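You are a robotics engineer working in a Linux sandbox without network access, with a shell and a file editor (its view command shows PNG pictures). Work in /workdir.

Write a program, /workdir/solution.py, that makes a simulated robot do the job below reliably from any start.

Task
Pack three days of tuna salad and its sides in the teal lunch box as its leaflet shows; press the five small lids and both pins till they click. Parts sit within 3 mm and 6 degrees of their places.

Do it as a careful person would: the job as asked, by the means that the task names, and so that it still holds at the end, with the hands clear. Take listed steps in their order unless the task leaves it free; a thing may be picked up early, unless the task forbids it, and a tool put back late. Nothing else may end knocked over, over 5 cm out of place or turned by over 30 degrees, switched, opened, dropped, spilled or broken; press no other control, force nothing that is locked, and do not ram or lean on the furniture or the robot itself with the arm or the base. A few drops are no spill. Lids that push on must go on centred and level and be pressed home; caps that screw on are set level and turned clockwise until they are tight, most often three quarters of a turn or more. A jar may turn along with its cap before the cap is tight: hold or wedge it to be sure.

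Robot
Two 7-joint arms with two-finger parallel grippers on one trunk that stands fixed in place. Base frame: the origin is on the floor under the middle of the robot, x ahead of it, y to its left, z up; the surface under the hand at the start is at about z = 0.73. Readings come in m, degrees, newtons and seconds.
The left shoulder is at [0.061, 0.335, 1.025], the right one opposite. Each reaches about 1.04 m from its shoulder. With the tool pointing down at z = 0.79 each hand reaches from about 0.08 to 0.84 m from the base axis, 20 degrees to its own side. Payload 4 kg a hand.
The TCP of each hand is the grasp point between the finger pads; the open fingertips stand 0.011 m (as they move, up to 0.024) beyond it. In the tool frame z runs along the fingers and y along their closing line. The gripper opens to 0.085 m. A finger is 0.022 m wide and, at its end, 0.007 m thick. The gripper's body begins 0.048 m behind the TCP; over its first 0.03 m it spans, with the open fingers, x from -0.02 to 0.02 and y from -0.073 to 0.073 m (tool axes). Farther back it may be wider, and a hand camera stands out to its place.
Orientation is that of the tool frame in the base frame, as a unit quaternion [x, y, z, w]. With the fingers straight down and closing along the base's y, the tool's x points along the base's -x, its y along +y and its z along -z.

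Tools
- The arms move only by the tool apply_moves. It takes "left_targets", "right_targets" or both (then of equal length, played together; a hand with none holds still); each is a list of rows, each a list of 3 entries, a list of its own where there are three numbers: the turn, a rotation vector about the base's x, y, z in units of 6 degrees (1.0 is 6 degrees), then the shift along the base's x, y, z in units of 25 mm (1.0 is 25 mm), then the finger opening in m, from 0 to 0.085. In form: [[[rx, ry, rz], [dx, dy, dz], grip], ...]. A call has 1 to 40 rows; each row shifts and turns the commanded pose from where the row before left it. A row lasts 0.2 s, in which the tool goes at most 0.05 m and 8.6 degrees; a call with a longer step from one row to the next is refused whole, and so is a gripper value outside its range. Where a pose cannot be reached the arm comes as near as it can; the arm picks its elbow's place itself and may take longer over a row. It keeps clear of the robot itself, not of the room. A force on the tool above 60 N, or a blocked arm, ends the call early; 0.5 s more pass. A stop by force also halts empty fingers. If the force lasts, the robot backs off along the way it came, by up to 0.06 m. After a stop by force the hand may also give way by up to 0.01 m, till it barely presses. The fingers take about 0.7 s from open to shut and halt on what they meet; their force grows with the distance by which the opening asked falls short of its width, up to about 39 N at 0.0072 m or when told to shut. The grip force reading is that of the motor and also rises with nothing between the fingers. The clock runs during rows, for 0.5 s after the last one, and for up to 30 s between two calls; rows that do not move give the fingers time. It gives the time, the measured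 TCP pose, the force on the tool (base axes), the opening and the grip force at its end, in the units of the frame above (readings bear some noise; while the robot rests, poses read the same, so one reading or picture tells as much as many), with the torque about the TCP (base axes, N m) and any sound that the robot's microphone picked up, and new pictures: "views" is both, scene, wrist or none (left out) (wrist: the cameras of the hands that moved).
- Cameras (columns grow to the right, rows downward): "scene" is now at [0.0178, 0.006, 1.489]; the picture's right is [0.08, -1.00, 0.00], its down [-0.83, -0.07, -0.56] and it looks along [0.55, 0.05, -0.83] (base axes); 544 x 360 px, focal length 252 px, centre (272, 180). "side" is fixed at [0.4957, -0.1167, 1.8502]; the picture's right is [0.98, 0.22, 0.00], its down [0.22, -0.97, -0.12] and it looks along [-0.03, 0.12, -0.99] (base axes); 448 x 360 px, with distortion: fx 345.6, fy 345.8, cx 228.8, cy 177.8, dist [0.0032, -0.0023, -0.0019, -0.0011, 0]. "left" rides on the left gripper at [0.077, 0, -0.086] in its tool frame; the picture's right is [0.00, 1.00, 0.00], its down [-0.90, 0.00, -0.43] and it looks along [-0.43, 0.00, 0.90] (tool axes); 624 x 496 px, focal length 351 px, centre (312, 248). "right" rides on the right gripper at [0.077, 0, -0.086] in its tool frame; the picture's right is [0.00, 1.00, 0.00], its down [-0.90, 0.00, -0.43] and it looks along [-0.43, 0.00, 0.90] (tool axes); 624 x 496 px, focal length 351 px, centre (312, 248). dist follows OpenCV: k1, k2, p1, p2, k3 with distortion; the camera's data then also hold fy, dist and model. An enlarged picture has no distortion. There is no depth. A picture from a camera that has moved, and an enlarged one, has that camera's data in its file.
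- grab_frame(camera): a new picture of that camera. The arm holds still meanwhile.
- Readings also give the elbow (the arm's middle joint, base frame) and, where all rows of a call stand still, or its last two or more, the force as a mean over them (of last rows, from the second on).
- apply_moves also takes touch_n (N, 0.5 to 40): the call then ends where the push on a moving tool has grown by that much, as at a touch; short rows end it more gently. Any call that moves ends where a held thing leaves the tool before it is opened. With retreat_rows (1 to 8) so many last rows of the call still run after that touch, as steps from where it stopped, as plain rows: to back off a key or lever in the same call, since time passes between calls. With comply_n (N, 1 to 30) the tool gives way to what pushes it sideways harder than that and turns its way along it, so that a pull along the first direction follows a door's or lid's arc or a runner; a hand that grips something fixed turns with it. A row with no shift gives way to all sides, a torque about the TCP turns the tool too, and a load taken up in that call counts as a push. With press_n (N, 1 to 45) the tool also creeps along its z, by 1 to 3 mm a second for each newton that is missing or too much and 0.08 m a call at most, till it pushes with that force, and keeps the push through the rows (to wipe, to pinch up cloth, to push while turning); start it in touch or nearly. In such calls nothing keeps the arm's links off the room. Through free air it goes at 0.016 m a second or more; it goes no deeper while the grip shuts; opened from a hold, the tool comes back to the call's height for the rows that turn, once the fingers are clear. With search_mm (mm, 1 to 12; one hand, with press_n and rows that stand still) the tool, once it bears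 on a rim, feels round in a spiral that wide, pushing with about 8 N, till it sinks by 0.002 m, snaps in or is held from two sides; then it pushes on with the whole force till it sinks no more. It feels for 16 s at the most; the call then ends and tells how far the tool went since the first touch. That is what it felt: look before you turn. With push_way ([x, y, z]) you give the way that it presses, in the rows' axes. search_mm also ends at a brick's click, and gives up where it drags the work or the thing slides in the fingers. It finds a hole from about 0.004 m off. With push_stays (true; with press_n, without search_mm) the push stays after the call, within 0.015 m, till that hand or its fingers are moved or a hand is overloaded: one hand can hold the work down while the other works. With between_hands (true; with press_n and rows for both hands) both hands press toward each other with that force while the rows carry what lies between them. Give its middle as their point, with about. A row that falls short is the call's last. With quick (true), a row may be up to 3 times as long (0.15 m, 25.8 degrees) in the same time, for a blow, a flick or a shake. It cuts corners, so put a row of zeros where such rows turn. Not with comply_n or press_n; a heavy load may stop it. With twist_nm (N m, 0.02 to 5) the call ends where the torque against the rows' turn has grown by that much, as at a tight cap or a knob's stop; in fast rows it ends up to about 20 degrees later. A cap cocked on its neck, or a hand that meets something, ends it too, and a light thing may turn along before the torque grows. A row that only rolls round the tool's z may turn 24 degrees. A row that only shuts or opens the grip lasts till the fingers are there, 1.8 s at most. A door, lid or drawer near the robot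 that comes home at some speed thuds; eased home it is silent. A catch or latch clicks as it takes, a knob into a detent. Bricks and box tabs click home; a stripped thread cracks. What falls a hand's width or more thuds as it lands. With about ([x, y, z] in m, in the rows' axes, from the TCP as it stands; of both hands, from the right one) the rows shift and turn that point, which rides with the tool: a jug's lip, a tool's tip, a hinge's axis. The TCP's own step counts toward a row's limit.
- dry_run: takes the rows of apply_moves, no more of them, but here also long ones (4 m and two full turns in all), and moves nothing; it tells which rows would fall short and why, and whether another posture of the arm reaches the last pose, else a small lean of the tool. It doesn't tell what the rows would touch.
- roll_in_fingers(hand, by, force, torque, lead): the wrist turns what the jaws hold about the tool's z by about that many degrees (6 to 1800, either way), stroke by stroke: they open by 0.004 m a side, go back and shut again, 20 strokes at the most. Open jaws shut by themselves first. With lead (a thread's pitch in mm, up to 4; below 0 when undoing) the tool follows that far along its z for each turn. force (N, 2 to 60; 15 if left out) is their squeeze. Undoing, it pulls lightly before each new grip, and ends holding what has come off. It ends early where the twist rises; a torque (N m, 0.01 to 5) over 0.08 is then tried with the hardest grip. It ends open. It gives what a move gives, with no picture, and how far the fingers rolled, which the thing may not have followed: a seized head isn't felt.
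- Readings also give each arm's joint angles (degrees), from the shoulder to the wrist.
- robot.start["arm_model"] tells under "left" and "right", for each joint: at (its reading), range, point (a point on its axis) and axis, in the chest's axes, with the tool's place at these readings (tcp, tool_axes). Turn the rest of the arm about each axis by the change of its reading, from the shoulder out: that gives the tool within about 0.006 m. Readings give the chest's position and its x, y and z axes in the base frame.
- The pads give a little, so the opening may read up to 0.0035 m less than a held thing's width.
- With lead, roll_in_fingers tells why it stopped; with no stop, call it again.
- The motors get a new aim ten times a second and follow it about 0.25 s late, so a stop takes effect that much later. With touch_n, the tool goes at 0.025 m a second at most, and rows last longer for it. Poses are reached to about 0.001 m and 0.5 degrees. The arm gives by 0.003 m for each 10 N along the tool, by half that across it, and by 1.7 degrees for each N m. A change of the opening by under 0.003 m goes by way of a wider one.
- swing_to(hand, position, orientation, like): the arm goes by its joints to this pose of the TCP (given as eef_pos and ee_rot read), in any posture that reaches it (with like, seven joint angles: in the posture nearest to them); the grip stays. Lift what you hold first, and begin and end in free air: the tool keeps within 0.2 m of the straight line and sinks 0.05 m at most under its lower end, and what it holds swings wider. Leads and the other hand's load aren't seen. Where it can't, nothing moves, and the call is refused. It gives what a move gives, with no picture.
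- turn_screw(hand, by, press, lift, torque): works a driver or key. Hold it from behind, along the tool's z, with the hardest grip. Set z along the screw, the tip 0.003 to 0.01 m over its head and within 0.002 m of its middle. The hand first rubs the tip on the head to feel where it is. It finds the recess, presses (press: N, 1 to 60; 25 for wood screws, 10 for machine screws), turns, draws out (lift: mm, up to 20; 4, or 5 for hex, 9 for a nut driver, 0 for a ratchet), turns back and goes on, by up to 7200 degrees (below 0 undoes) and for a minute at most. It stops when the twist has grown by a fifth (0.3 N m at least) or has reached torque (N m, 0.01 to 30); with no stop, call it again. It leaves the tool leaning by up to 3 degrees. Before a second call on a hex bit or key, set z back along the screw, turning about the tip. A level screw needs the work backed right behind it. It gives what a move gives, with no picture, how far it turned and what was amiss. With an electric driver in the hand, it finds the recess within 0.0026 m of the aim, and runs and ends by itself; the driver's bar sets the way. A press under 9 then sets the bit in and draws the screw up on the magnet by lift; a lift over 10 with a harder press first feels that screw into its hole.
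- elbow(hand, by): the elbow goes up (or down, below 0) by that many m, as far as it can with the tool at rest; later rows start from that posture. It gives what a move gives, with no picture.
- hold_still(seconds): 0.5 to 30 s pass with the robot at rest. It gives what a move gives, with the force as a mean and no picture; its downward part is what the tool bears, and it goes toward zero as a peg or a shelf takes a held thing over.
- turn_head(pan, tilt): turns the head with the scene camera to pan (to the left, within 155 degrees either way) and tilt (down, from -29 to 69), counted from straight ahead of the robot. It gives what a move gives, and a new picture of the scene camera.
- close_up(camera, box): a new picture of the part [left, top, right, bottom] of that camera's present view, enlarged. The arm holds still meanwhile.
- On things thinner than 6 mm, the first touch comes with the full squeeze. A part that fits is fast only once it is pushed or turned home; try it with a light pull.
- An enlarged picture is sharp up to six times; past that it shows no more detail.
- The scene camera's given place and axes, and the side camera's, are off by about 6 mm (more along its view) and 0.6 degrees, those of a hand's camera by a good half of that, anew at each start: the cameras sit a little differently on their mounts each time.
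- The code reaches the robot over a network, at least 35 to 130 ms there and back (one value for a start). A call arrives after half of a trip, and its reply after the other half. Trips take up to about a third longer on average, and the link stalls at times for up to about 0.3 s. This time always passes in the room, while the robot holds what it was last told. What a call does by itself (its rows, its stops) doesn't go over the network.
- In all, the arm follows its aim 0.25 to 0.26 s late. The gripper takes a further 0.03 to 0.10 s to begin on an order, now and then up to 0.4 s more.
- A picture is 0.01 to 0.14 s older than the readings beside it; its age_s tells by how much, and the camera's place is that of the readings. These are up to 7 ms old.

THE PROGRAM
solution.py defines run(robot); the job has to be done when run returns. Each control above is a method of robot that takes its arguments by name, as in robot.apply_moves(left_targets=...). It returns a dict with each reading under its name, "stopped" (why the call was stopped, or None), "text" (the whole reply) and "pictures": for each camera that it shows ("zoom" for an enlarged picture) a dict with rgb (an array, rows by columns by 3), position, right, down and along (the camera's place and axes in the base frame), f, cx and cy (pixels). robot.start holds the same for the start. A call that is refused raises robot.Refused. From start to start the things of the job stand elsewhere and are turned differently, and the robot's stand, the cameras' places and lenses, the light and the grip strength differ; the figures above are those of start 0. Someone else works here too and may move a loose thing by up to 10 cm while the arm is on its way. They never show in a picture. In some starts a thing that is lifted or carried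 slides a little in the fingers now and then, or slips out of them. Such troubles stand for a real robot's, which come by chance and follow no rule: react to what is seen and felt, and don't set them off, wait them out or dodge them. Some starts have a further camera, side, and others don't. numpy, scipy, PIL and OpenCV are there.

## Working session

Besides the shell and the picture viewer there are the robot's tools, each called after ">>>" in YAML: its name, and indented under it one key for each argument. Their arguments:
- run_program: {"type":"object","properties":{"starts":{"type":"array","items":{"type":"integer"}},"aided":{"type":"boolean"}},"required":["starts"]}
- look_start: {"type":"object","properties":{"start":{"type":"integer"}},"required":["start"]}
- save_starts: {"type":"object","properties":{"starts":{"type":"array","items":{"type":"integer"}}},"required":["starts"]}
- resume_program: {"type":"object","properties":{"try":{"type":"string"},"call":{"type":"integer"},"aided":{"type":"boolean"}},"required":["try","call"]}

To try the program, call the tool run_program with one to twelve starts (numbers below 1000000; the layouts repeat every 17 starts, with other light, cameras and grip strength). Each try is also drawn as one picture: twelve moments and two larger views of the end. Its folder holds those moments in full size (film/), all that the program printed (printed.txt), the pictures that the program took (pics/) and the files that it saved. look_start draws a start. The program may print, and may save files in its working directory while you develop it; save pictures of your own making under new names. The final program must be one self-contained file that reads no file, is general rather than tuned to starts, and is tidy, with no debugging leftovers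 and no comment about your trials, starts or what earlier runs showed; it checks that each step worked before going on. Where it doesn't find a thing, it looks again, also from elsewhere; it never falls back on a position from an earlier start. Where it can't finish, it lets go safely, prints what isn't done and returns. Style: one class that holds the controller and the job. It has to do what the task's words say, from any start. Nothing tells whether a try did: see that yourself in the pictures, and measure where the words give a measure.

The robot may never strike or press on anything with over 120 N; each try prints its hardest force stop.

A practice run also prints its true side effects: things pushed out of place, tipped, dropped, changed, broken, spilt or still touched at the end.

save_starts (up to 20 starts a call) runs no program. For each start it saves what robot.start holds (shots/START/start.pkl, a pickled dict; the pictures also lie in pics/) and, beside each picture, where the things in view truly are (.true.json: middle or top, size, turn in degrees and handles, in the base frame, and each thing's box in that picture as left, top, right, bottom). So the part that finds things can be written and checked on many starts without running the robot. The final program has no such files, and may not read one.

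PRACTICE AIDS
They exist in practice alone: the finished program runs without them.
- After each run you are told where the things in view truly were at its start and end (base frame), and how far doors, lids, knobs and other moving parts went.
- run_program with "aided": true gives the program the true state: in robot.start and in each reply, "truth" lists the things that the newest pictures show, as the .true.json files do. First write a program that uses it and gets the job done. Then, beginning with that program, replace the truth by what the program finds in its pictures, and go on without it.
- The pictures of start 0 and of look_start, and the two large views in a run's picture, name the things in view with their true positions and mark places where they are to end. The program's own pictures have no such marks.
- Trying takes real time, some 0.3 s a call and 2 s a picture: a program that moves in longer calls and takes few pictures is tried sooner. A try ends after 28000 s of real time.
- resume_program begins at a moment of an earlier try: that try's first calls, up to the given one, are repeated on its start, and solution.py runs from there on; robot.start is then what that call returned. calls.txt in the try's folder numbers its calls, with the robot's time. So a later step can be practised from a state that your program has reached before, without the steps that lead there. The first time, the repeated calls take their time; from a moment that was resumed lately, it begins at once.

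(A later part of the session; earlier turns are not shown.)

View /tmp/m0.png

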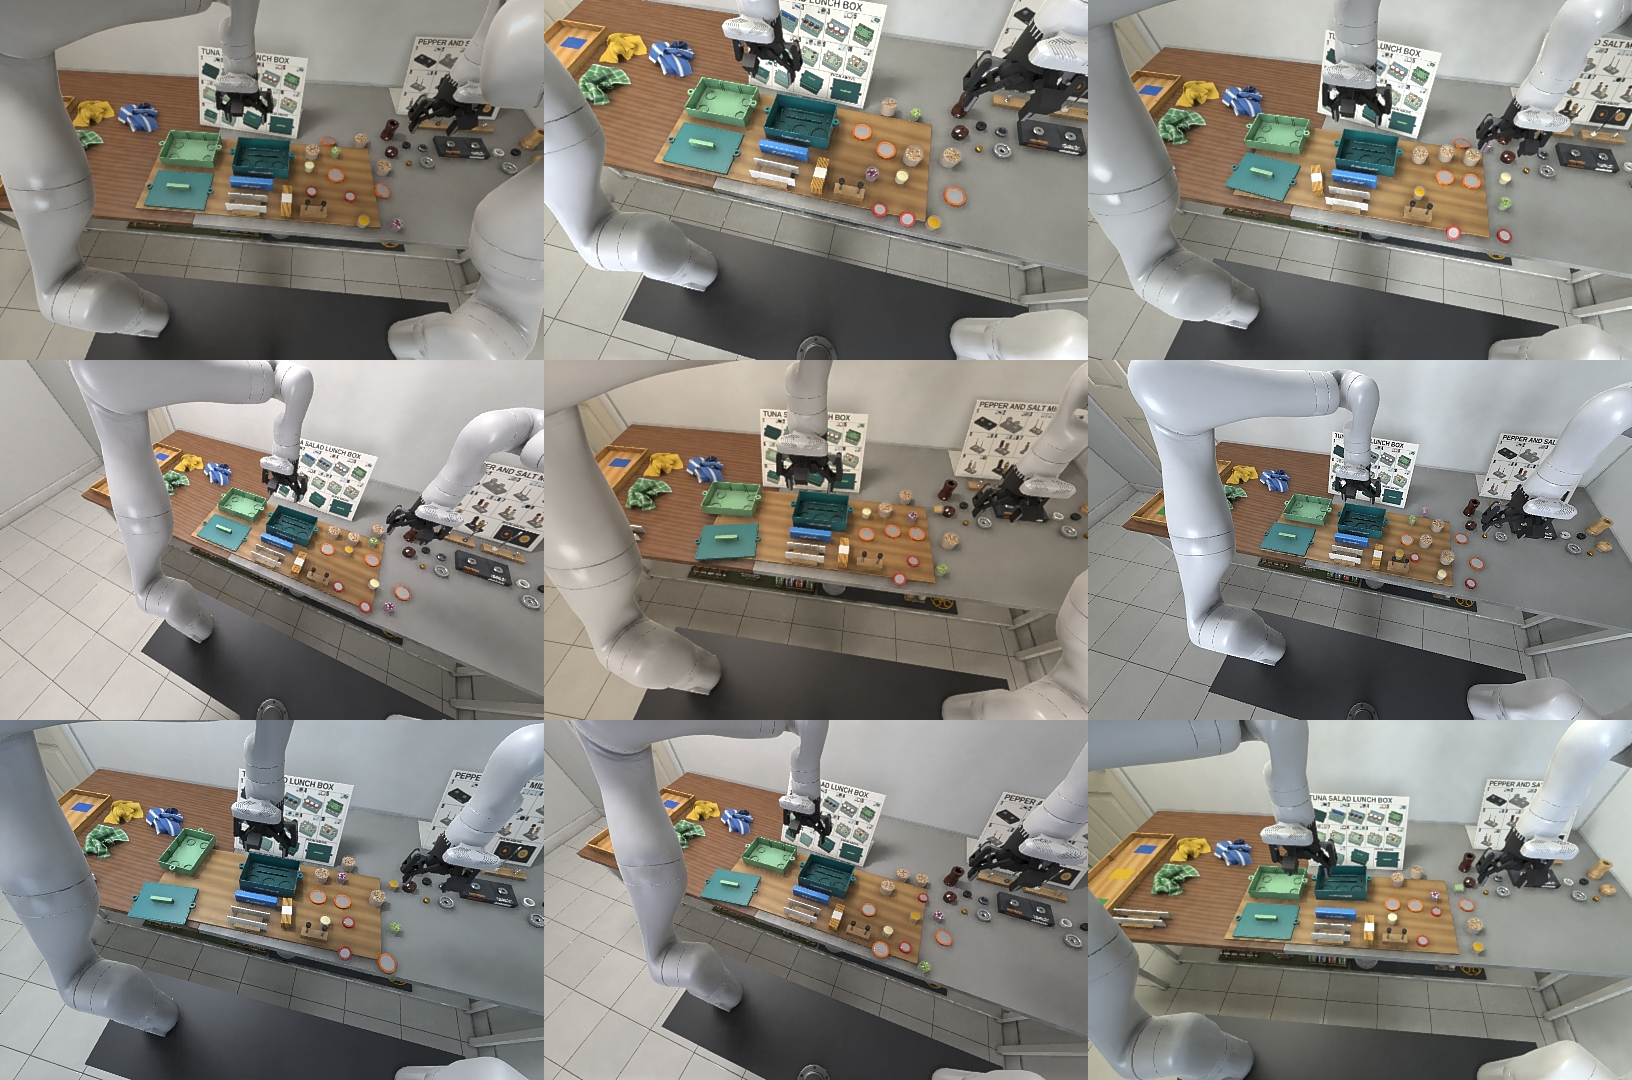

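View /tmp/m1.png

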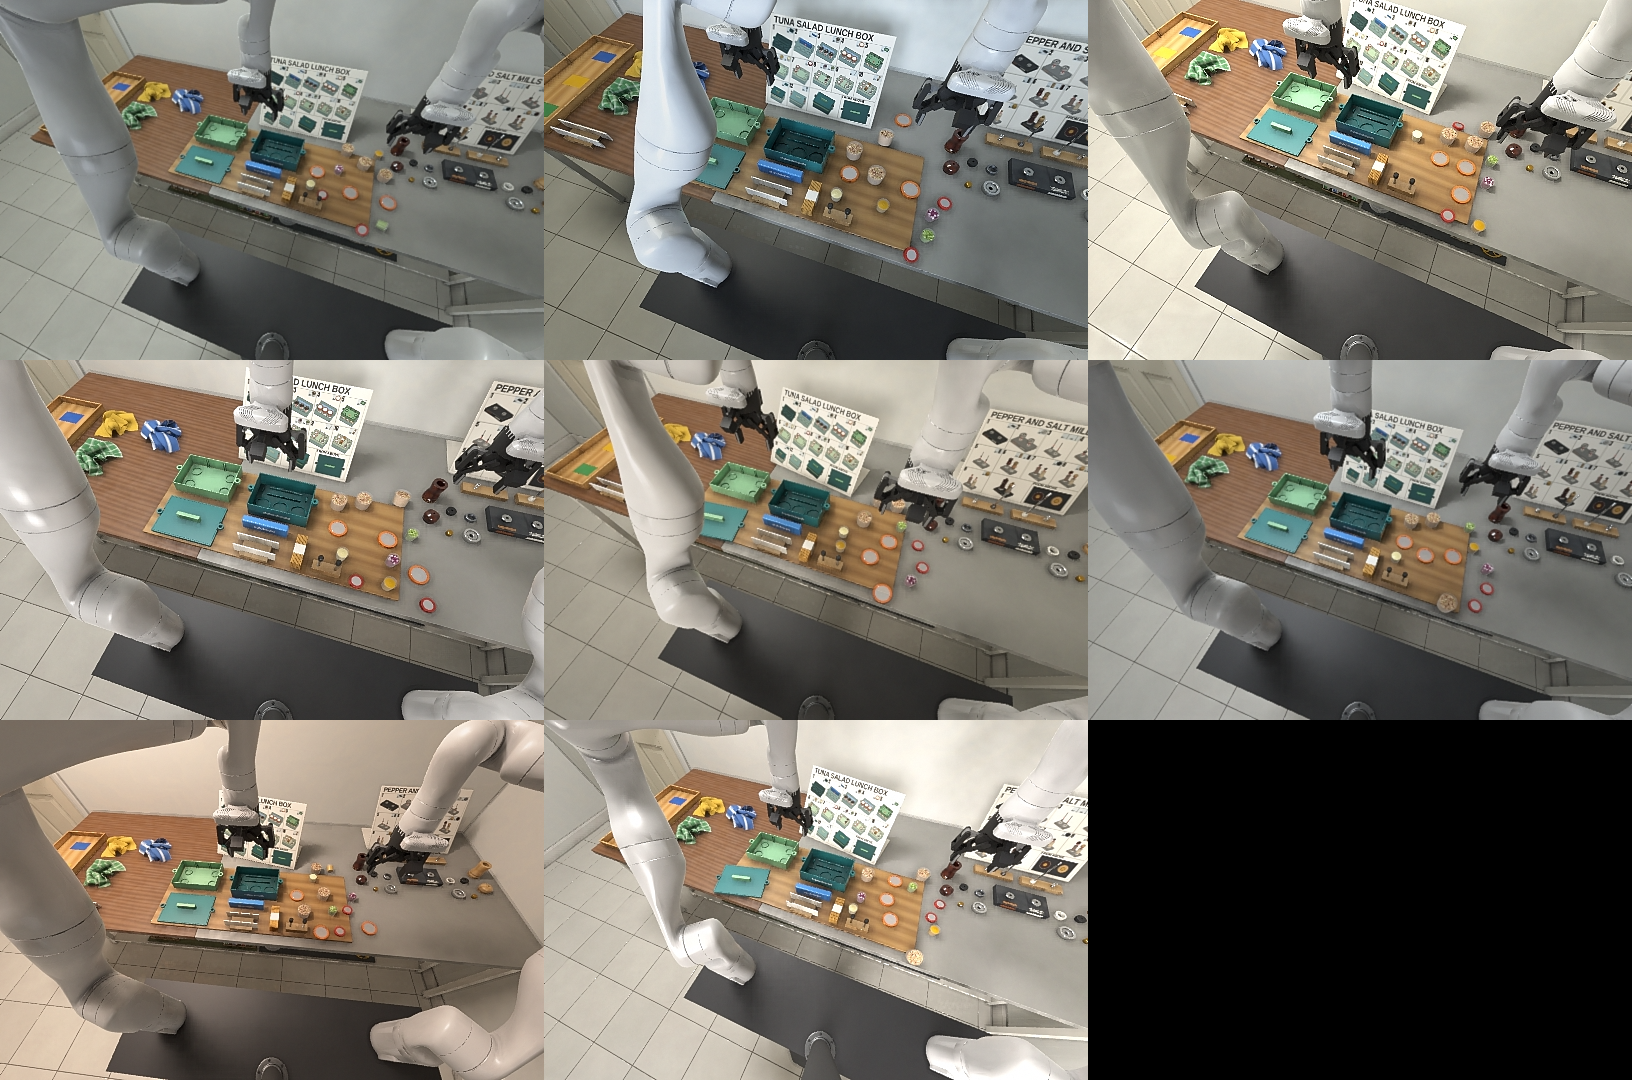

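```bash
cd /workdir; cat > /tmp/a.py <<'E'
import json,glob,pickle
for s in range(17):
    print('== start',s)
    d=pickle.load(open(f'shots/{s}/start.pkl','rb'))
    print('  chest',d['chest position'],d['chest axes'][0], d['left_ee_rot'], d['right_ee_rot'], d['pictures']['left']['f'],d['pictures']['left']['rgb'].shape,d['pictures']['right']['f'])
    seen={}
    for f in glob.glob(f'shots/{s}/pics/*.true.json'):
        for t in json.load(open(f))['things']:
            seen[(t['name'],tuple(t['centre']))]=t
    for k in sorted(seen):
        t=seen[k]; print('  ',t['name'],t['centre'],t['yaw'],t['tilt'] or '')
E
python3 /tmp/a.py | tail -n +55
cat > solution.py <<'E'
import numpy as np, pickle
from PIL import Image
def run(robot):
    s=robot.start
    print([t['name'] for t in s.get('truth',[])])
    r=robot.apply_moves(left_targets=[[[0,0,0],[-0.3,1.5,0.3],0.085]]*8, views='both')
    r=robot.turn_head(pan=8,tilt=38)
    p=r['pictures']['scene']
    def px(P):
        d=np.array(P)-p['position']
        return p['cx']+p['f']*d@p['right']/(d@p['along']),p['cy']+p['f']*d@p['down']/(d@p['along'])
    u,v=px([0.83,0.14,0.87])
    print(u,v)
    z=robot.close_up(camera='scene',box=[int(u-80),int(v-60),int(u+80),int(v+60)])
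    print(z['text'], {k:(v if k!='rgb' else v.shape) for k,v in z['pictures']['zoom'].items()})
    for du in (-30,30):
        for dv in (-22,22):
            robot.close_up(camera='scene',box=[int(u+du-40),int(v+dv-30),int(u+du+40),int(v+dv+30)])
E
```

```text
== start 3
  chest [0.0001, -0.0, 1.0248] [1.0, 0.0, 0.0] [0.0, 1.0, 0.0, 0.0] [0.0, 1.0, 0.0, 0.0] 351.1 (496, 624, 3) 351.1
   cracker stack [0.428, 0.108, 0.761] -90.0 
   diced celery pot [0.669, -0.147, 0.759] 170.0 
   diced onion pot [0.407, -0.251, 0.747] -126.0 
   green upper tier [0.619, 0.484, 0.765] -90.0 
   ice pack [0.484, 0.233, 0.764] -90.0 
   lunch box lid [0.447, 0.483, 0.758] -90.0 
   mayonnaise pot [0.468, -0.184, 0.759] 14.0 
   mustard pot [0.578, -0.06, 0.759] 58.0 
   salad tub lid [0.493, -0.297, 0.735] -18.0 
   salad tub lid [0.556, 0.023, 0.747] -90.0 
   teal lunch box [0.598, 0.209, 0.771] -90.0 
   tier divider [0.386, 0.238, 0.765] 0.0 
   tier divider [0.426, 0.238, 0.765] 0.0 
   tuna salad tub [0.648, -0.064, 0.762] -90.0 
   tuna salad tub [0.648, 0.024, 0.762] -90.0 
   tuna salad tub [0.749, -0.157, 0.75] 167.0 
== start 4
  chest [0.0001, 0.0001, 1.025] [1.0, 0.0, 0.0] [0.0, 1.0, 0.0, 0.0] [0.0, 1.0, 0.0, 0.0] 351.1 (496, 624, 3) 351.1
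   cracker stack [0.482, -0.005, 0.761] -90.0 
   diced celery pot [0.467, -0.334, 0.747] 147.0 
   diced onion pot [0.68, -0.251, 0.759] -27.0 
   green upper tier [0.669, 0.459, 0.765] 92.0 
   ice pack [0.538, 0.12, 0.764] -90.0 
   lunch box lid [0.48, 0.415, 0.758] -78.0 
   mayonnaise pot [0.675, -0.077, 0.759] -78.0 
   mustard pot [0.748, -0.359, 0.747] -6.0 83
   salad tub lid [0.581, -0.084, 0.747] -29.0 
   salad tub lid [0.61, -0.178, 0.747] -90.0 
   teal lunch box [0.652, 0.095, 0.771] -90.0 
   tier divider [0.44, 0.125, 0.765] 0.0 
   tier divider [0.48, 0.125, 0.765] 0.0 
   tuna salad tub [0.592, -0.379, 0.75] 117.0 
   tuna salad tub [0.699, -0.148, 0.762] 31.0 
   tuna salad tub [0.792, -0.233, 0.75] -109.0 
== start 5
  chest [-0.0001, -0.0001, 1.0248] [1.0, 0.0004, 0.0] [0.0, 1.0, 0.0, 0.0] [0.0, 1.0, 0.0, 0.0] 351.1 (496, 624, 3) 351.1
   cracker stack [0.471, 0.052, 0.761] -89.0 
   diced celery pot [0.703, -0.074, 0.759] -131.0 
   diced onion pot [0.784, -0.135, 0.746] 95.0 83
   green upper tier [0.659, 0.428, 0.765] -89.0 
   ice pack [0.525, 0.177, 0.764] -89.0 
   lunch box lid [0.484, 0.461, 0.758] -90.0 
   mayonnaise pot [0.441, -0.209, 0.759] 179.0 
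   mustard pot [0.497, -0.036, 0.759] 48.0 
   salad tub lid [0.592, -0.062, 0.747] -86.0 
   salad tub lid [0.662, -0.306, 0.735] -45.0 
   teal lunch box [0.64, 0.153, 0.771] -89.0 
   tier divider [0.427, 0.181, 0.765] 1.0 
   tier divider [0.467, 0.181, 0.765] 1.0 
   tuna salad tub [0.524, -0.23, 0.762] -65.0 
   tuna salad tub [0.589, -0.14, 0.762] -179.0 
   tuna salad tub [0.69, -0.19, 0.762] -61.0 
== start 6
  chest [-0.0, -0.0001, 1.0247] [1.0, 0.0, 0.0] [0.0, 1.0, 0.0, 0.0] [0.0, 1.0, 0.0, 0.0] 351.1 (496, 624, 3) 351.1
   cracker stack [0.454, 0.069, 0.761] 99.0 
   diced celery pot [0.495, -0.292, 0.747] -163.0 
   diced onion pot [0.657, -0.097, 0.759] -135.0 
   green upper tier [0.632, 0.509, 0.765] 175.0 
   ice pack [0.479, 0.183, 0.764] -89.0 
   lunch box lid [0.396, 0.501, 0.757] 94.0 4
   mayonnaise pot [0.454, -0.062, 0.759] -39.0 
   mustard pot [0.681, -0.29, 0.747] -10.0 
   salad tub lid [0.556, -0.025, 0.747] -89.0 
   salad tub lid [0.559, -0.113, 0.747] -89.0 
   teal lunch box [0.594, 0.161, 0.771] -89.0 
   tier divider [0.381, 0.186, 0.765] 1.0 
   tier divider [0.421, 0.187, 0.765] 1.0 
   tuna salad tub [0.595, -0.229, 0.762] -39.0 
   tuna salad tub [0.648, -0.023, 0.762] -89.0 
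   tuna salad tub [0.745, -0.117, 0.75] 24.0 
== start 7
  chest [0.0001, -0.0002, 1.0248] [1.0, 0.0004, 0.0] [-0.001, 1.0, 0.0, 0.0] [0.0, 1.0, 0.0, 0.001] 351.1 (496, 624, 3) 351.1
   cracker stack [0.43, 0.096, 0.761] -90.0 
   diced celery pot [0.362, -0.232, 0.747] -114.0 
   diced onion pot [0.582, -0.261, 0.747] 5.0 
   green upper tier [0.622, 0.471, 0.765] -90.0 
   ice pack [0.486, 0.221, 0.764] -90.0 
   lunch box lid [0.42, 0.552, 0.757] -83.0 4
   mayonnaise pot [0.443, -0.092, 0.759] 148.0 
   mustard pot [0.537, -0.175, 0.759] 91.0 
   salad tub lid [0.372, -0.085, 0.747] -6.0 
   salad tub lid [0.515, -0.007, 0.747] 137.0 
   teal lunch box [0.6, 0.196, 0.771] -90.0 
   tier divider [0.388, 0.226, 0.765] 0.0 
   tier divider [0.428, 0.226, 0.765] 0.0 
   tuna salad tub [0.636, -0.052, 0.762] -19.0 
   tuna salad tub [0.733, -0.101, 0.75] 173.0 
   tuna salad tub [0.736, -0.18, 0.75] -110.0 
== start 8
  chest [0.0002, -0.0002, 1.0249] [1.0, 0.0004, 0.0] [0.0, 1.0, 0.0, 0.0] [0.0, 1.0, 0.0, 0.0] 351.1 (496, 624, 3) 351.1
   cracker stack [0.471, 0.007, 0.761] -90.0 
   diced celery pot [0.708, -0.349, 0.746] -178.0 83
   diced onion pot [0.643, -0.24, 0.759] -1.0 
   green upper tier [0.661, 0.383, 0.765] -90.0 
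   ice pack [0.527, 0.132, 0.764] -90.0 
   lunch box lid [0.489, 0.382, 0.758] -90.0 
   mayonnaise pot [0.526, -0.075, 0.759] 127.0 
   mustard pot [0.435, -0.364, 0.747] 93.0 
   salad tub lid [0.6, -0.166, 0.747] -90.0 
   salad tub lid [0.6, -0.078, 0.747] -90.0 
   teal lunch box [0.679, 0.128, 0.771] -87.0 
   tier divider [0.429, 0.136, 0.765] 0.0 
   tier divider [0.469, 0.137, 0.765] 0.0 
   tuna salad tub [0.522, -0.371, 0.75] 156.0 
   tuna salad tub [0.721, -0.097, 0.762] -172.0 
   tuna salad tub [0.775, -0.18, 0.756] -50.0 16
== start 9
  chest [-0.0, -0.0001, 1.0248] [1.0, 0.0, 0.0] [0.0, 1.0, 0.0, 0.0] [0.0, 1.0, 0.0, 0.0] 351.1 (496, 624, 3) 351.1
   cracker stack [0.432, 0.095, 0.761] -90.0 
   diced celery pot [0.405, -0.255, 0.747] 143.0 83
   diced onion pot [0.588, -0.07, 0.759] -76.0 
   green upper tier [0.624, 0.47, 0.765] -90.0 
   ice pack [0.488, 0.22, 0.764] -90.0 
   lunch box lid [0.452, 0.47, 0.758] -90.0 
   mayonnaise pot [0.482, 0.023, 0.759] -90.0 
   mustard pot [0.733, -0.222, 0.747] -32.0 
   salad tub lid [0.512, -0.277, 0.735] 158.0 
   salad tub lid [0.56, 0.01, 0.747] -90.0 
   teal lunch box [0.602, 0.195, 0.771] -90.0 
   tier divider [0.39, 0.225, 0.765] 0.0 
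   tier divider [0.43, 0.225, 0.765] 0.0 
   tuna salad tub [0.625, -0.253, 0.75] 179.0 
   tuna salad tub [0.652, -0.166, 0.762] -90.0 
   tuna salad tub [0.704, -0.089, 0.762] 135.0 
== start 10
  chest [-0.0001, -0.0001, 1.0247] [1.0, 0.0, 0.0] [0.0, 1.0, 0.0, 0.0] [0.0, 1.0, 0.0, 0.0] 351.1 (496, 624, 3) 351.1
   cracker stack [0.332, 0.145, 0.761] -90.0 
   diced celery pot [0.33, -0.204, 0.747] 131.0 
   diced onion pot [0.399, -0.209, 0.747] -11.0 
   green upper tier [0.524, 0.52, 0.765] -90.0 
   ice pack [0.388, 0.27, 0.764] -90.0 
   lunch box lid [0.352, 0.52, 0.758] -90.0 
   mayonnaise pot [0.366, 0.078, 0.759] -122.0 
   mustard pot [0.375, -0.063, 0.759] 144.0 
   salad tub lid [0.46, 0.06, 0.747] -90.0 
   salad tub lid [0.758, -0.069, 0.735] 3.0 
   teal lunch box [0.502, 0.245, 0.771] -90.0 
   tier divider [0.29, 0.275, 0.765] 0.0 
   tier divider [0.33, 0.275, 0.765] 0.0 
   tuna salad tub [0.471, -0.021, 0.762] -35.0 
   tuna salad tub [0.54, 0.068, 0.762] -2.0 
   tuna salad tub [0.638, -0.021, 0.756] -160.0 15
== start 11
  chest [-0.0, 0.0001, 1.0249] [1.0, 0.0, 0.0] [0.0, 1.0, 0.0, 0.001] [0.0, 1.0, 0.0, 0.0] 351.1 (496, 624, 3) 351.1
   cracker stack [0.432, 0.145, 0.761] -90.0 
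   diced celery pot [0.618, -0.188, 0.747] 86.0 
   diced onion pot [0.529, -0.19, 0.747] 21.0 
   green upper tier [0.624, 0.52, 0.765] -90.0 
   ice pack [0.488, 0.27, 0.764] -90.0 
   lunch box lid [0.452, 0.52, 0.758] -90.0 
   mayonnaise pot [0.612, 0.072, 0.759] 30.0 
   mustard pot [0.373, -0.192, 0.747] 13.0 
   salad tub lid [0.455, -0.123, 0.747] 16.0 
   salad tub lid [0.56, -0.028, 0.747] -90.0 
   teal lunch box [0.602, 0.245, 0.771] -90.0 
   tier divider [0.39, 0.275, 0.765] 0.0 
   tier divider [0.43, 0.275, 0.765] 0.0 
   tuna salad tub [0.652, -0.116, 0.762] -90.0 
   tuna salad tub [0.652, -0.028, 0.762] -90.0 
   tuna salad tub [0.745, -0.147, 0.75] -175.0 
== start 12
  chest [-0.0001, 0.0, 1.0249] [1.0, 0.0004, 0.0] [-0.001, 1.0, 0.0, 0.0] [-0.001, 1.0, 0.0, 0.0] 351.1 (496, 624, 3) 351.1
   cracker stack [0.382, 0.045, 0.761] -90.0 
   diced celery pot [0.55, -0.289, 0.747] -114.0 
   diced onion pot [0.432, -0.231, 0.759] -90.0 
   green upper tier [0.574, 0.42, 0.765] -90.0 
   ice pack [0.438, 0.17, 0.764] -90.0 
   lunch box lid [0.402, 0.42, 0.758] -90.0 
   mayonnaise pot [0.41, -0.082, 0.759] 2.0 
   mustard pot [0.353, -0.226, 0.759] -109.0 
   salad tub lid [0.42, -0.319, 0.735] -61.0 
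   salad tub lid [0.507, -0.057, 0.747] -70.0 
   teal lunch box [0.552, 0.145, 0.771] -90.0 
   tier divider [0.34, 0.175, 0.765] 0.0 
   tier divider [0.38, 0.175, 0.765] 0.0 
   tuna salad tub [0.602, -0.04, 0.762] -90.0 
   tuna salad tub [0.63, -0.12, 0.762] 24.0 
   tuna salad tub [0.684, -0.247, 0.756] -28.0 16
== start 13
  chest [0.0, 0.0001, 1.0248] [1.0, 0.0, 0.0] [0.0, 1.0, 0.0, 0.001] [0.0, 1.0, 0.0, 0.0] 351.1 (496, 624, 3) 351.1
   cracker stack [0.382, 0.193, 0.761] -90.0 
   diced celery pot [0.583, -0.096, 0.759] 44.0 
   diced onion pot [0.387, -0.164, 0.747] -156.0 
   green upper tier [0.572, 0.569, 0.765] -90.0 
   ice pack [0.437, 0.318, 0.764] -90.0 
   lunch box lid [0.377, 0.575, 0.758] -83.0 
   mayonnaise pot [0.486, 0.096, 0.759] 75.0 
   mustard pot [0.425, 0.089, 0.759] -64.0 
   salad tub lid [0.316, -0.087, 0.745] -79.0 21
   salad tub lid [0.428, -0.019, 0.747] 1.0 
   teal lunch box [0.551, 0.294, 0.771] -90.0 
   tier divider [0.339, 0.322, 0.765] 0.0 
   tier divider [0.379, 0.323, 0.765] 0.0 
   tuna salad tub [0.566, 0.041, 0.762] 111.0 
   tuna salad tub [0.689, -0.067, 0.75] 7.0 
   tuna salad tub [0.69, 0.008, 0.75] -2.0 
== start 14
  chest [-0.0001, -0.0001, 1.0247] [1.0, 0.0004, 0.0] [0.0, 1.0, 0.0, 0.0] [0.0, 1.0, 0.0, 0.0] 351.1 (496, 624, 3) 351.1
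   cracker stack [0.372, 0.102, 0.761] -91.0 
   diced celery pot [0.636, -0.2, 0.759] 117.0 
   diced onion pot [0.486, -0.277, 0.747] 82.0 
   green upper tier [0.568, 0.475, 0.765] -91.0 
   ice pack [0.429, 0.226, 0.764] -91.0 
   lunch box lid [0.396, 0.477, 0.758] -91.0 
   mayonnaise pot [0.421, 0.029, 0.759] -91.0 
   mustard pot [0.558, -0.226, 0.747] 100.0 
   salad tub lid [0.469, -0.067, 0.747] 10.0 
   salad tub lid [0.499, 0.015, 0.747] -91.0 
   teal lunch box [0.543, 0.2, 0.771] -91.0 
   tier divider [0.331, 0.233, 0.765] -1.0 
   tier divider [0.371, 0.232, 0.765] -1.0 
   tuna salad tub [0.314, -0.159, 0.762] 56.0 
   tuna salad tub [0.591, 0.014, 0.762] -91.0 
   tuna salad tub [0.624, -0.063, 0.762] -107.0 
== start 15
  chest [0.0, 0.0001, 1.0249] [1.0, 0.0004, 0.0] [0.0, 1.0, 0.0, 0.0] [0.0, 1.0, 0.0, 0.001] 351.1 (496, 624, 3) 351.1
   cracker stack [0.434, 0.038, 0.761] -90.0 
   diced celery pot [0.496, -0.198, 0.759] 104.0 
   diced onion pot [0.584, -0.294, 0.747] 138.0 
   green upper tier [0.627, 0.412, 0.765] -90.0 
   ice pack [0.49, 0.163, 0.764] -90.0 
   lunch box lid [0.455, 0.413, 0.758] -90.0 
   mayonnaise pot [0.67, -0.12, 0.759] 114.0 
   mustard pot [0.751, -0.208, 0.747] 101.0 83
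   salad tub lid [0.397, -0.151, 0.747] 81.0 
   salad tub lid [0.569, -0.05, 0.747] -152.0 
   teal lunch box [0.604, 0.137, 0.771] -90.0 
   tier divider [0.392, 0.168, 0.765] 0.0 
   tier divider [0.432, 0.168, 0.765] 0.0 
   tuna salad tub [0.479, -0.079, 0.762] -175.0 
   tuna salad tub [0.58, -0.165, 0.762] 120.0 
   tuna salad tub [0.742, -0.137, 0.75] 77.0 
== start 16
  chest [-0.0001, 0.0001, 1.0247] [1.0, 0.0004, 0.0] [-0.001, 1.0, 0.0, 0.001] [0.0, 1.0, 0.0, 0.001] 351.1 (496, 624, 3) 351.1
   cracker stack [0.382, 0.095, 0.761] -90.0 
   diced celery pot [0.596, -0.162, 0.759] -41.0 
   diced onion pot [0.474, 0.023, 0.759] -55.0 
   green upper tier [0.574, 0.47, 0.765] -90.0 
   ice pack [0.427, 0.211, 0.764] -87.0 
   lunch box lid [0.383, 0.525, 0.758] -77.0 
   mayonnaise pot [0.411, 0.039, 0.759] 63.0 
   mustard pot [0.437, -0.268, 0.747] 69.0 
   salad tub lid [0.51, -0.078, 0.747] -90.0 
   salad tub lid [0.614, -0.092, 0.747] -90.0 
   teal lunch box [0.552, 0.195, 0.771] -90.0 
   tier divider [0.34, 0.225, 0.765] 0.0 
   tier divider [0.38, 0.225, 0.765] 0.0 
   tuna salad tub [0.307, -0.21, 0.758] -125.0 25
   tuna salad tub [0.592, 0.027, 0.762] -66.0 
   tuna salad tub [0.685, -0.196, 0.75] 1.0 
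```

>>> run_program:
  starts: [0]
  aided: true

```text
start 0: the program ran to its end; ended at 5 s after 7 calls; force stops 0; side effects: none; picture: runs/002_start0/film.png
truly, at the start (base frame, m): teal lunch box middle [0.602, 0.095, 0.771], turned -90.0 degrees; ice pack middle [0.488, 0.12, 0.764], turned -90.0 degrees; tuna salad tub middle [0.652, -0.09, 0.762], turned -90.0 degrees; tuna salad tub middle [0.609, -0.354, 0.75], turned 131.0 degrees; tuna salad tub middle [0.738, -0.285, 0.75], turned -152.0 degrees; green upper tier middle [0.624, 0.37, 0.765], turned -90.0 degrees; tier divider middle [0.39, 0.125, 0.765], turned 0.0 degrees; tier divider middle [0.43, 0.125, 0.765], turned 0.0 degrees; mayonnaise pot middle [0.583, -0.08, 0.759], turned 84.0 degrees; mustard pot middle [0.377, -0.252, 0.759], turned 72.0 degrees; diced celery pot middle [0.66, -0.179, 0.759], turned -86.0 degrees; diced onion pot middle [0.38, -0.361, 0.747], turned 52.0 degrees; cracker stack middle [0.432, -0.005, 0.761], turned -90.0 degrees; lunch box lid middle [0.452, 0.37, 0.758], turned -90.0 degrees; salad tub lid middle [0.735, -0.16, 0.741], turned -5.0 degrees; salad tub lid middle [0.56, -0.178, 0.747], turned -90.0 degrees
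truly, at the end (base frame, m): teal lunch box middle [0.602, 0.095, 0.771], turned -90.0 degrees; ice pack middle [0.488, 0.12, 0.764], turned -90.0 degrees; tuna salad tub middle [0.652, -0.09, 0.762], turned -90.0 degrees; tuna salad tub middle [0.609, -0.354, 0.75], turned 131.0 degrees; tuna salad tub middle [0.738, -0.285, 0.75], turned -152.0 degrees; green upper tier middle [0.624, 0.37, 0.765], turned -90.0 degrees; tier divider middle [0.39, 0.125, 0.765], turned 0.0 degrees; tier divider middle [0.43, 0.125, 0.765], turned 0.0 degrees; mayonnaise pot middle [0.583, -0.08, 0.759], turned 84.0 degrees; mustard pot middle [0.377, -0.252, 0.759], turned 72.0 degrees; diced celery pot middle [0.66, -0.179, 0.759], turned -86.0 degrees; diced onion pot middle [0.38, -0.361, 0.747], turned 52.0 degrees; cracker stack middle [0.432, -0.005, 0.761], turned -90.0 degrees; lunch box lid middle [0.452, 0.37, 0.758], turned -90.0 degrees; salad tub lid middle [0.735, -0.16, 0.741], turned -5.0 degrees; salad tub lid middle [0.56, -0.178, 0.747], turned -90.0 degrees
['teal lunch box', 'ice pack', 'tuna salad tub', 'tuna salad tub', 'tuna salad tub', 'green upper tier', 'tier divider', 'tier divider', 'mayonnaise pot', 'mustard pot', 'diced celery pot', 'diced onion pot', 'cracker stack', 'lunch box lid', 'salad tub lid', 'salad tub lid']
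268.20901613505396 182.6542910529941
3.00 times; it has an f, cx and cy of its own {'position': array([0.034 , 0.0127, 1.5154]), 'right': array([ 0.1391, -0.9903,  0.    ]), 'down': array([-0.6107, -0.0858, -0.7872]), 'along': array([ 0.7796,  0.1095, -0.6167]), 'f': 756.7, 'cx': 284.0, 'cy': 174.0, 'age_s': 0.021, 'rgb': (360, 544, 3)}
```

```bash
cd /workdir; ls -R runs/002_start0; cat runs/002_start0/calls.txt
```

```text
runs/002_start0:
calls.txt
film
film.png
pics
printed.txt
solution.py

runs/002_start0/film:
00_0s.png
01_0s.png
02_3s.png
03_3s.png
04_3s.png
05_3s.png
06_4s.png
07_4s.png
08_4s.png
09_4s.png
10_5s.png
11_5s.png

runs/002_start0/pics:
000_left.json
000_left.png
000_right.json
000_right.png
000_scene.json
000_scene.png
000_side.json
000_side.png
001_left.json
001_left.png
001_scene.json
001_scene.png
002_scene.json
002_scene.png
003_zoom.json
003_zoom.png
004_zoom.json
004_zoom.png
005_zoom.json
005_zoom.png
006_zoom.json
006_zoom.png
007_zoom.json
007_zoom.png
1 3.1 s apply_moves
2 4.3 s turn_head
3 4.6 s close_up
4 4.6 s close_up
5 4.7 s close_up
6 4.8 s close_up
7 4.8 s close_up
```

View /workdir/runs/002_start0/film.png

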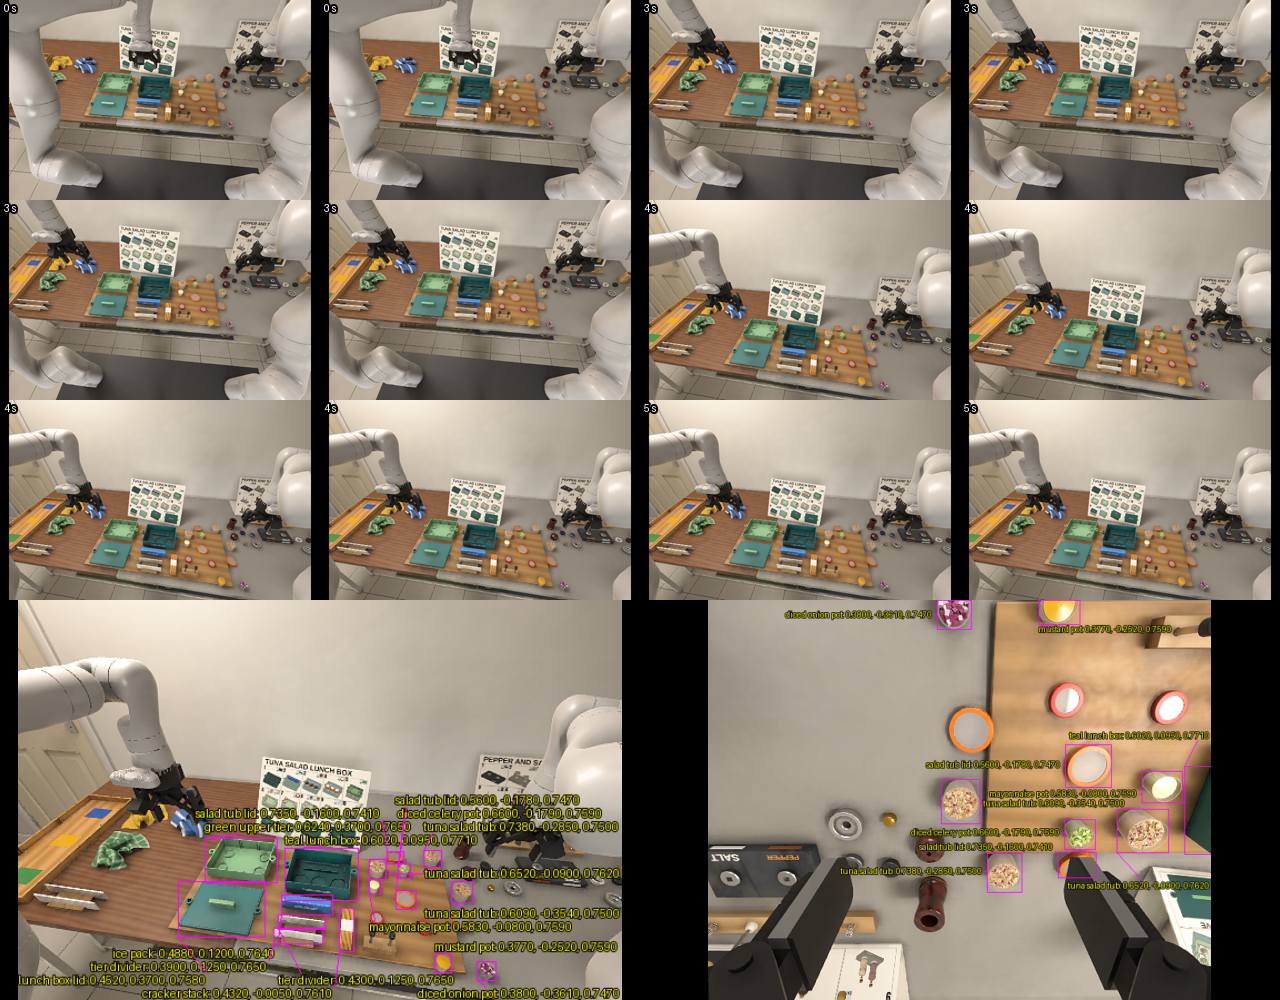

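```bash
cd /workdir; python3 -c "
import cv2,numpy as np
p='runs/002_start0/pics/'
a=[cv2.imread(p+'%03d_zoom.png'%i) for i in range(4,8)]
cv2.imwrite('/tmp/z.png',cv2.resize(np.vstack([np.hstack([a[0],a[2]]),np.hstack([a[1],a[3]])]),None,fx=1.5,fy=1.5,interpolation=cv2.INTER_CUBIC))"
```

```text
(no output)
```

View /tmp/z.png

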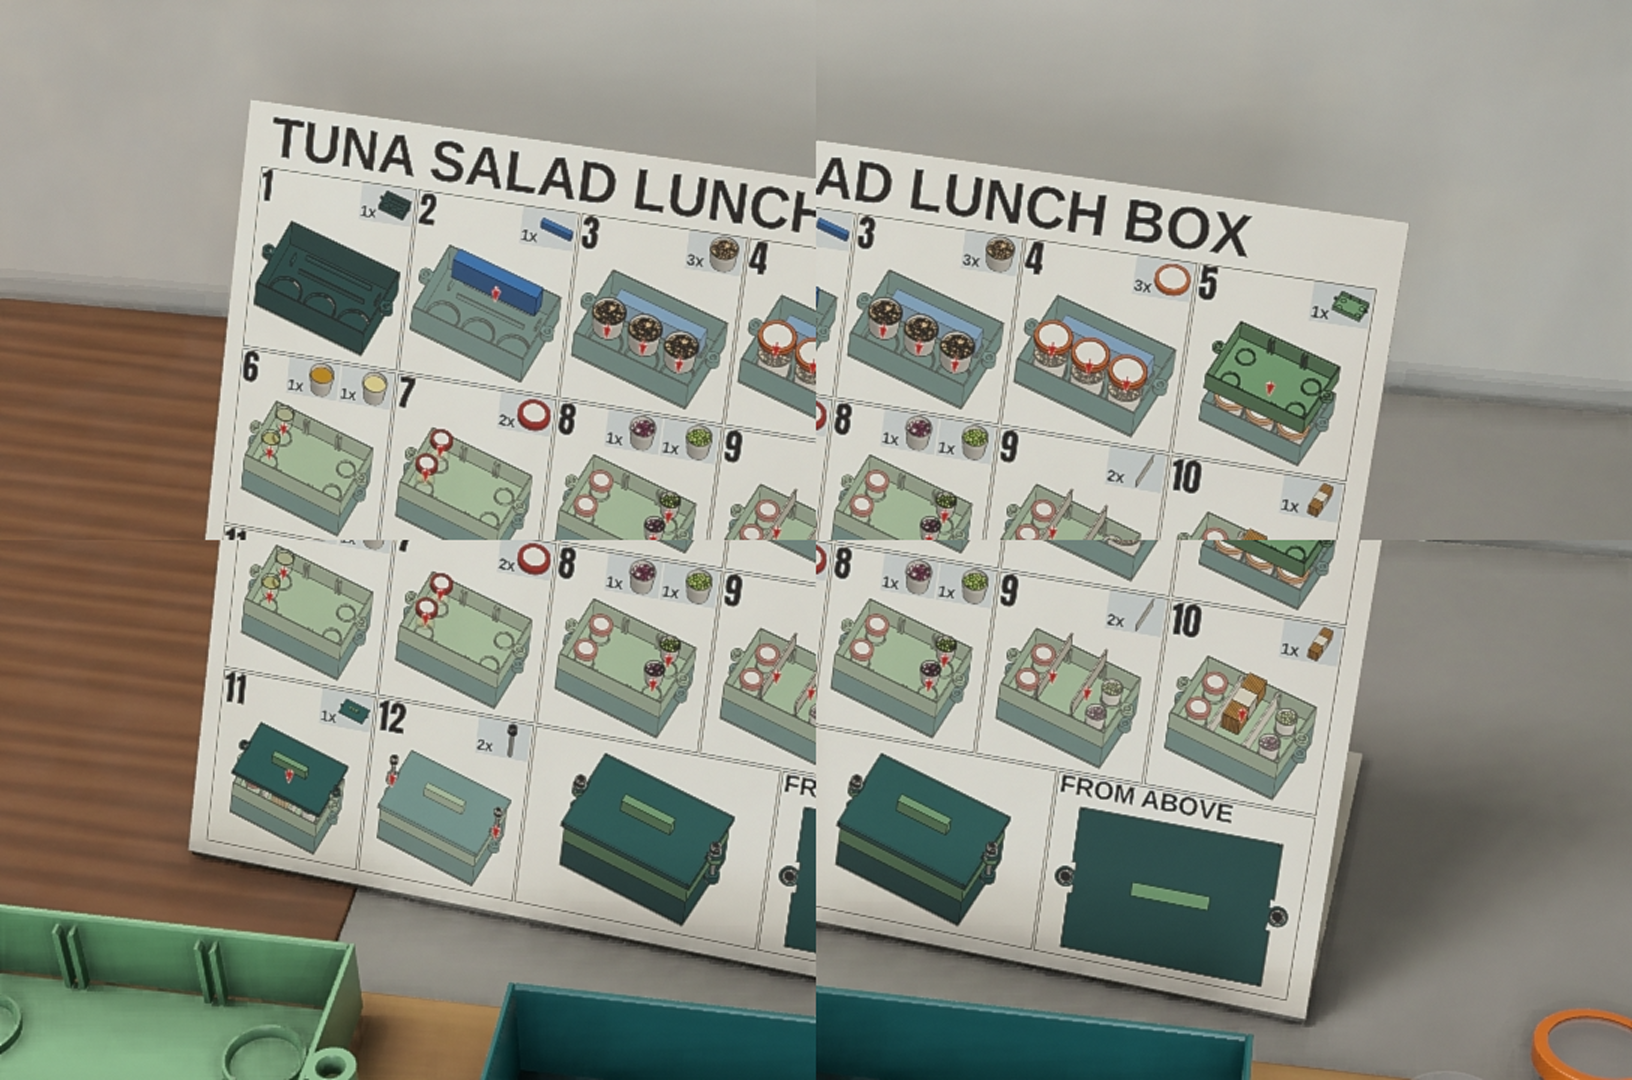

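```bash
mkdir -p /workdir/dev; cd /workdir; cat > dev/base.py <<'E'
import numpy as np, cv2, pickle
from scipy.spatial.transform import Rotation as Rot
DOWN=np.diag([-1.,1.,-1.])
def rz(a): return Rot.from_euler('z',a,degrees=True).as_matrix()
def ry(a): return Rot.from_euler('y',a,degrees=True).as_matrix()
def rx(a): return Rot.from_euler('x',a,degrees=True).as_matrix()
def ori(yaw=0,pitch=0,roll=0): return rz(yaw)@rx(roll)@ry(pitch)@DOWN
CAMP=np.array([0.077,0,-0.086])
class B:
    def __init__(s,robot):
        s.r=robot; s.s=robot.start
        s.g={h:min(0.085,s.s[h+'_width']) for h in('left','right')}
    def pose(s,h): return np.array(s.s[h+'_eef_pos']),Rot.from_quat(s.s[h+'_ee_rot']).as_matrix()
    def call(s,name,**k):
        r=getattr(s.r,name)(**k)
        if 'left_eef_pos' in r or 'right_eef_pos' in r:
            s.s={**s.s,**r}
        return r
    def go(s,h,p=None,R=None,g=None,step=0.04,astep=8,hold=0,**k):
        p0,R0=s.pose(h)
        p=p0 if p is None else np.array(p,float); R=R0 if R is None else R
        if g is not None: s.g[h]=g
        rv=Rot.from_matrix(R@R0.T).as_rotvec(degrees=True); d=p-p0
        n=int(max(1,np.ceil(np.linalg.norm(d)/step),np.ceil(np.linalg.norm(rv)/astep)))
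        rows=[[(rv/n/6).tolist(),(d/n/0.025).tolist(),s.g[h]]]*n+[[[0,0,0],[0,0,0],s.g[h]]]*hold
        while rows:
            r=s.call('apply_moves',**{h+'_targets':rows[:40]},**k); rows=rows[40:]
            if r['stopped']: print('stopped',r['stopped']); break
        return r
    def st(s,h,tag=''):
        p,R=s.pose(h)
        print(tag,'t',s.s['time'],'p',p.round(4),'rv',Rot.from_matrix(R@DOWN.T).as_rotvec(degrees=True).round(1),'F',s.s[h+'_force'],'T',s.s[h+'_torque'],'w',s.s[h+'_width'],s.s[h+'_finger_force'])
    def look(s,h,target,dist,yaw=0,pitch=25.4,roll=0,pic=True):
        R=ori(yaw,pitch,roll)
        along=R@np.array([-0.43,0,0.903])
        cam=np.array(target)-dist*along
        s.go(h,cam-R@CAMP,R)
        s.st(h,'look')
        if pic: return s.r.grab_frame(camera=h)['pictures'][h]
    def zoom(s,h,pic,P,half):
        u,v=px(pic,P); H,W=pic['rgb'].shape[:2]
        return s.r.close_up(camera=h,box=[int(max(0,u-half)),int(max(0,v-half*H/W)),int(min(W,u+half)),int(min(H,v+half*H/W))])['pictures']['zoom']
def px(p,P):
    d=np.array(P)-p['position']
    return p['cx']+p['f']*(d@p['right'])/(d@p['along']),p['cy']+p['f']*(d@p['down'])/(d@p['along'])
E
cat > dev/e1.py <<'E'
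def run(robot):
    b=B(robot)
    L='left'
    b.go(L,[0.55,0.15,1.0])
    p=b.look(L,[0.83,0.15,0.85],0.30,pitch=-20)
    print(b.s['text'])
    for box in ([100,60,310,230],[300,60,510,230],[100,170,310,340],[300,170,510,340]):
        robot.close_up(camera=L,box=box)
    b.go(L,[0.55,0.15,1.0],ori())
    # straight-down camera views
    for T in ([0.602,0.095,0.78],[0.624,0.37,0.78],[0.452,0.37,0.78],[0.43,0.1,0.78]):
        p=b.look(L,T,0.25)
    b.go(L,[0.5,0.35,1.0],ori())
    for T in ([0.40,-0.10,0.78],[0.58,-0.13,0.76]):
        p=b.look('right',T,0.22)
E
cat dev/base.py dev/e1.py > solution.py
```

```text
(no output)
```

>>> run_program:
  starts: [0]

```text
start 0: the program ran to its end; ended at 22 s after 21 calls; force stops 0; side effects: none; picture: runs/003_start0/film.png
truly, at the start (base frame, m): teal lunch box middle [0.602, 0.095, 0.771], turned -90.0 degrees; ice pack middle [0.488, 0.12, 0.764], turned -90.0 degrees; tuna salad tub middle [0.652, -0.09, 0.762], turned -90.0 degrees; tuna salad tub middle [0.609, -0.354, 0.75], turned 131.0 degrees; tuna salad tub middle [0.738, -0.285, 0.75], turned -152.0 degrees; green upper tier middle [0.624, 0.37, 0.765], turned -90.0 degrees; tier divider middle [0.39, 0.125, 0.765], turned 0.0 degrees; tier divider middle [0.43, 0.125, 0.765], turned 0.0 degrees; mayonnaise pot middle [0.583, -0.08, 0.759], turned 84.0 degrees; mustard pot middle [0.377, -0.252, 0.759], turned 72.0 degrees; diced celery pot middle [0.66, -0.179, 0.759], turned -86.0 degrees; diced onion pot middle [0.38, -0.361, 0.747], turned 52.0 degrees; cracker stack middle [0.432, -0.005, 0.761], turned -90.0 degrees; lunch box lid middle [0.452, 0.37, 0.758], turned -90.0 degrees; salad tub lid middle [0.735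, -0.16, 0.741], turned -5.0 degrees; salad tub lid middle [0.56, -0.178, 0.747], turned -90.0 degrees
truly, at the end (base frame, m): teal lunch box middle [0.602, 0.095, 0.771], turned -90.0 degrees; ice pack middle [0.488, 0.12, 0.764], turned -90.0 degrees; tuna salad tub middle [0.652, -0.09, 0.762], turned -90.0 degrees; tuna salad tub middle [0.609, -0.354, 0.75], turned 131.0 degrees; tuna salad tub middle [0.738, -0.285, 0.75], turned -152.0 degrees; green upper tier middle [0.624, 0.37, 0.765], turned -90.0 degrees; tier divider middle [0.39, 0.125, 0.765], turned 0.0 degrees; tier divider middle [0.43, 0.125, 0.765], turned 0.0 degrees; mayonnaise pot middle [0.583, -0.08, 0.759], turned 84.0 degrees; mustard pot middle [0.377, -0.252, 0.759], turned 72.0 degrees; diced celery pot middle [0.66, -0.179, 0.759], turned -86.0 degrees; diced onion pot middle [0.38, -0.361, 0.747], turned 52.0 degrees; cracker stack middle [0.432, -0.005, 0.761], turned -90.0 degrees; lunch box lid middle [0.452, 0.37, 0.758], turned -90.0 degrees; salad tub lid middle [0.735, -0.16, 0.741], turned -5.0 degrees; salad tub lid middle [0.56, -0.178, 0.747], turned -90.0 degrees
look t 2.6 p [0.7192 0.1514 1.005 ] rv [  0.  -19.6   0. ] F [1.1, 0.1, -1.1] T [-0.01, -0.02, 0.02] w 0.0849 0.0
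time: 2.6
left_eef_pos: [0.7192, 0.1514, 1.005]
left_ee_rot: [0.0, 0.985, 0.0, 0.17]
left_force: [1.1, 0.1, -1.1]
left_torque: [-0.01, -0.02, 0.02]
left_width: 0.0849
left_finger_force: 0.0
left_joint angles: [5.8, 43.2, -27.4, 57.7, 28.8, 65.9, 148.3]
left_elbow: [0.3439, 0.3089, 1.333]
right_eef_pos: [0.5091, -0.3556, 1.0425]
right_ee_rot: [-0.001, 1.0, 0.0, 0.001]
right_force: [0.3, 0.0, -0.3]
right_torque: [0.01, -0.01, 0.04]
right_width: 0.0848
right_finger_force: 0.1
right_joint angles: [36.5, 28.4, 64.0, 84.3, -25.5, 83.1, -152.1]
right_elbow: [0.2292, -0.2158, 1.3901]
left joints allow a turn about the tool's z of: [30.0, -360.0]
chest position: [-0.0001, 0.0002, 1.0248]
chest axes: [[1.0, 0.0, 0.0001], [0.0, 1.0, 0.0], [-0.0001, 0.0, 1.0]]
head pan, tilt: [4.7, 56.3]
look t 6.4 p [0.6168 0.1054 0.9351] rv [-0.1 20.6  0. ] F [0.5, 0.3, -0.9] T [0.01, 0.01, 0.02] w 0.0849 0.0
look t 8.6 p [0.6387 0.2737 0.9252] rv [ 0.  23.  -0.2] F [0.4, 0.4, -0.3] T [0.01, -0.01, 0.06] w 0.0849 0.0
look t 11.2 p [0.4859 0.3722 0.9176] rv [ 0.1 25.4  0.1] F [0.1, 1.8, -0.1] T [0.0, -0.03, 0.01] w 0.0849 0.1
look t 14.0 p [0.4617 0.101  0.9219] rv [-0.1 25.4  0.1] F [-0.3, -0.4, -0.8] T [0.01, 0.0, 0.03] w 0.0849 0.1
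look t 19.7 p [ 0.4347 -0.0998  0.889 ] rv [ 0.  25.5  0. ] F [-0.7, 0.3, -0.1] T [0.0, -0.01, -0.01] w 0.0848 0.0
look t 21.5 p [ 0.5766 -0.125   0.8735] rv [ 0.1 25.3  0.1] F [0.6, -0.7, -0.2] T [-0.03, 0.02, 0.03] w 0.0848 0.1
```

```bash
cd /workdir; ls runs/003_start0/pics | tr '\n' ' '; cat > dev/mont.py <<'E'
import sys,cv2,numpy as np
# mont.py out cols scale files...
out,cols,sc=sys.argv[1],int(sys.argv[2]),float(sys.argv[3])
ims=[]
for f in sys.argv[4:]:
    i=cv2.imread(f); i=cv2.resize(i,None,fx=sc,fy=sc,interpolation=cv2.INTER_CUBIC if sc>1 else cv2.INTER_AREA)
    cv2.putText(i,'/'.join(f.split('/')[-3:]).replace('/pics','')[-34:],(3,12),0,0.42,(0,255,255),1); ims.append(i)
H=max(i.shape[0] for i in ims);W=max(i.shape[1] for i in ims)
rows=(len(ims)+cols-1)//cols
M=np.zeros((rows*H,cols*W,3),np.uint8)
for k,i in enumerate(ims): M[k//cols*H:k//cols*H+i.shape[0],k%cols*W:k%cols*W+i.shape[1]]=i
cv2.imwrite(out,M)
E
python3 dev/mont.py /tmp/z.png 2 1.3 runs/003_start0/pics/*zoom.png;  python3 dev/mont.py /tmp/y.png 3 1 $(ls runs/003_start0/pics/*{left,right}.png | grep -v -e 000_ -e 001_)
```

```text
000_left.json 000_left.png 000_right.json 000_right.png 000_scene.json 000_scene.png 000_side.json 000_side.png 003_left.json 003_left.png 004_zoom.json 004_zoom.png 005_zoom.json 005_zoom.png 006_zoom.json 006_zoom.png 007_zoom.json 007_zoom.png 011_left.json 011_left.png 013_left.json 013_left.png 015_left.json 015_left.png 018_left.json 018_left.png 022_right.json 022_right.png 024_right.json 024_right.png 
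```

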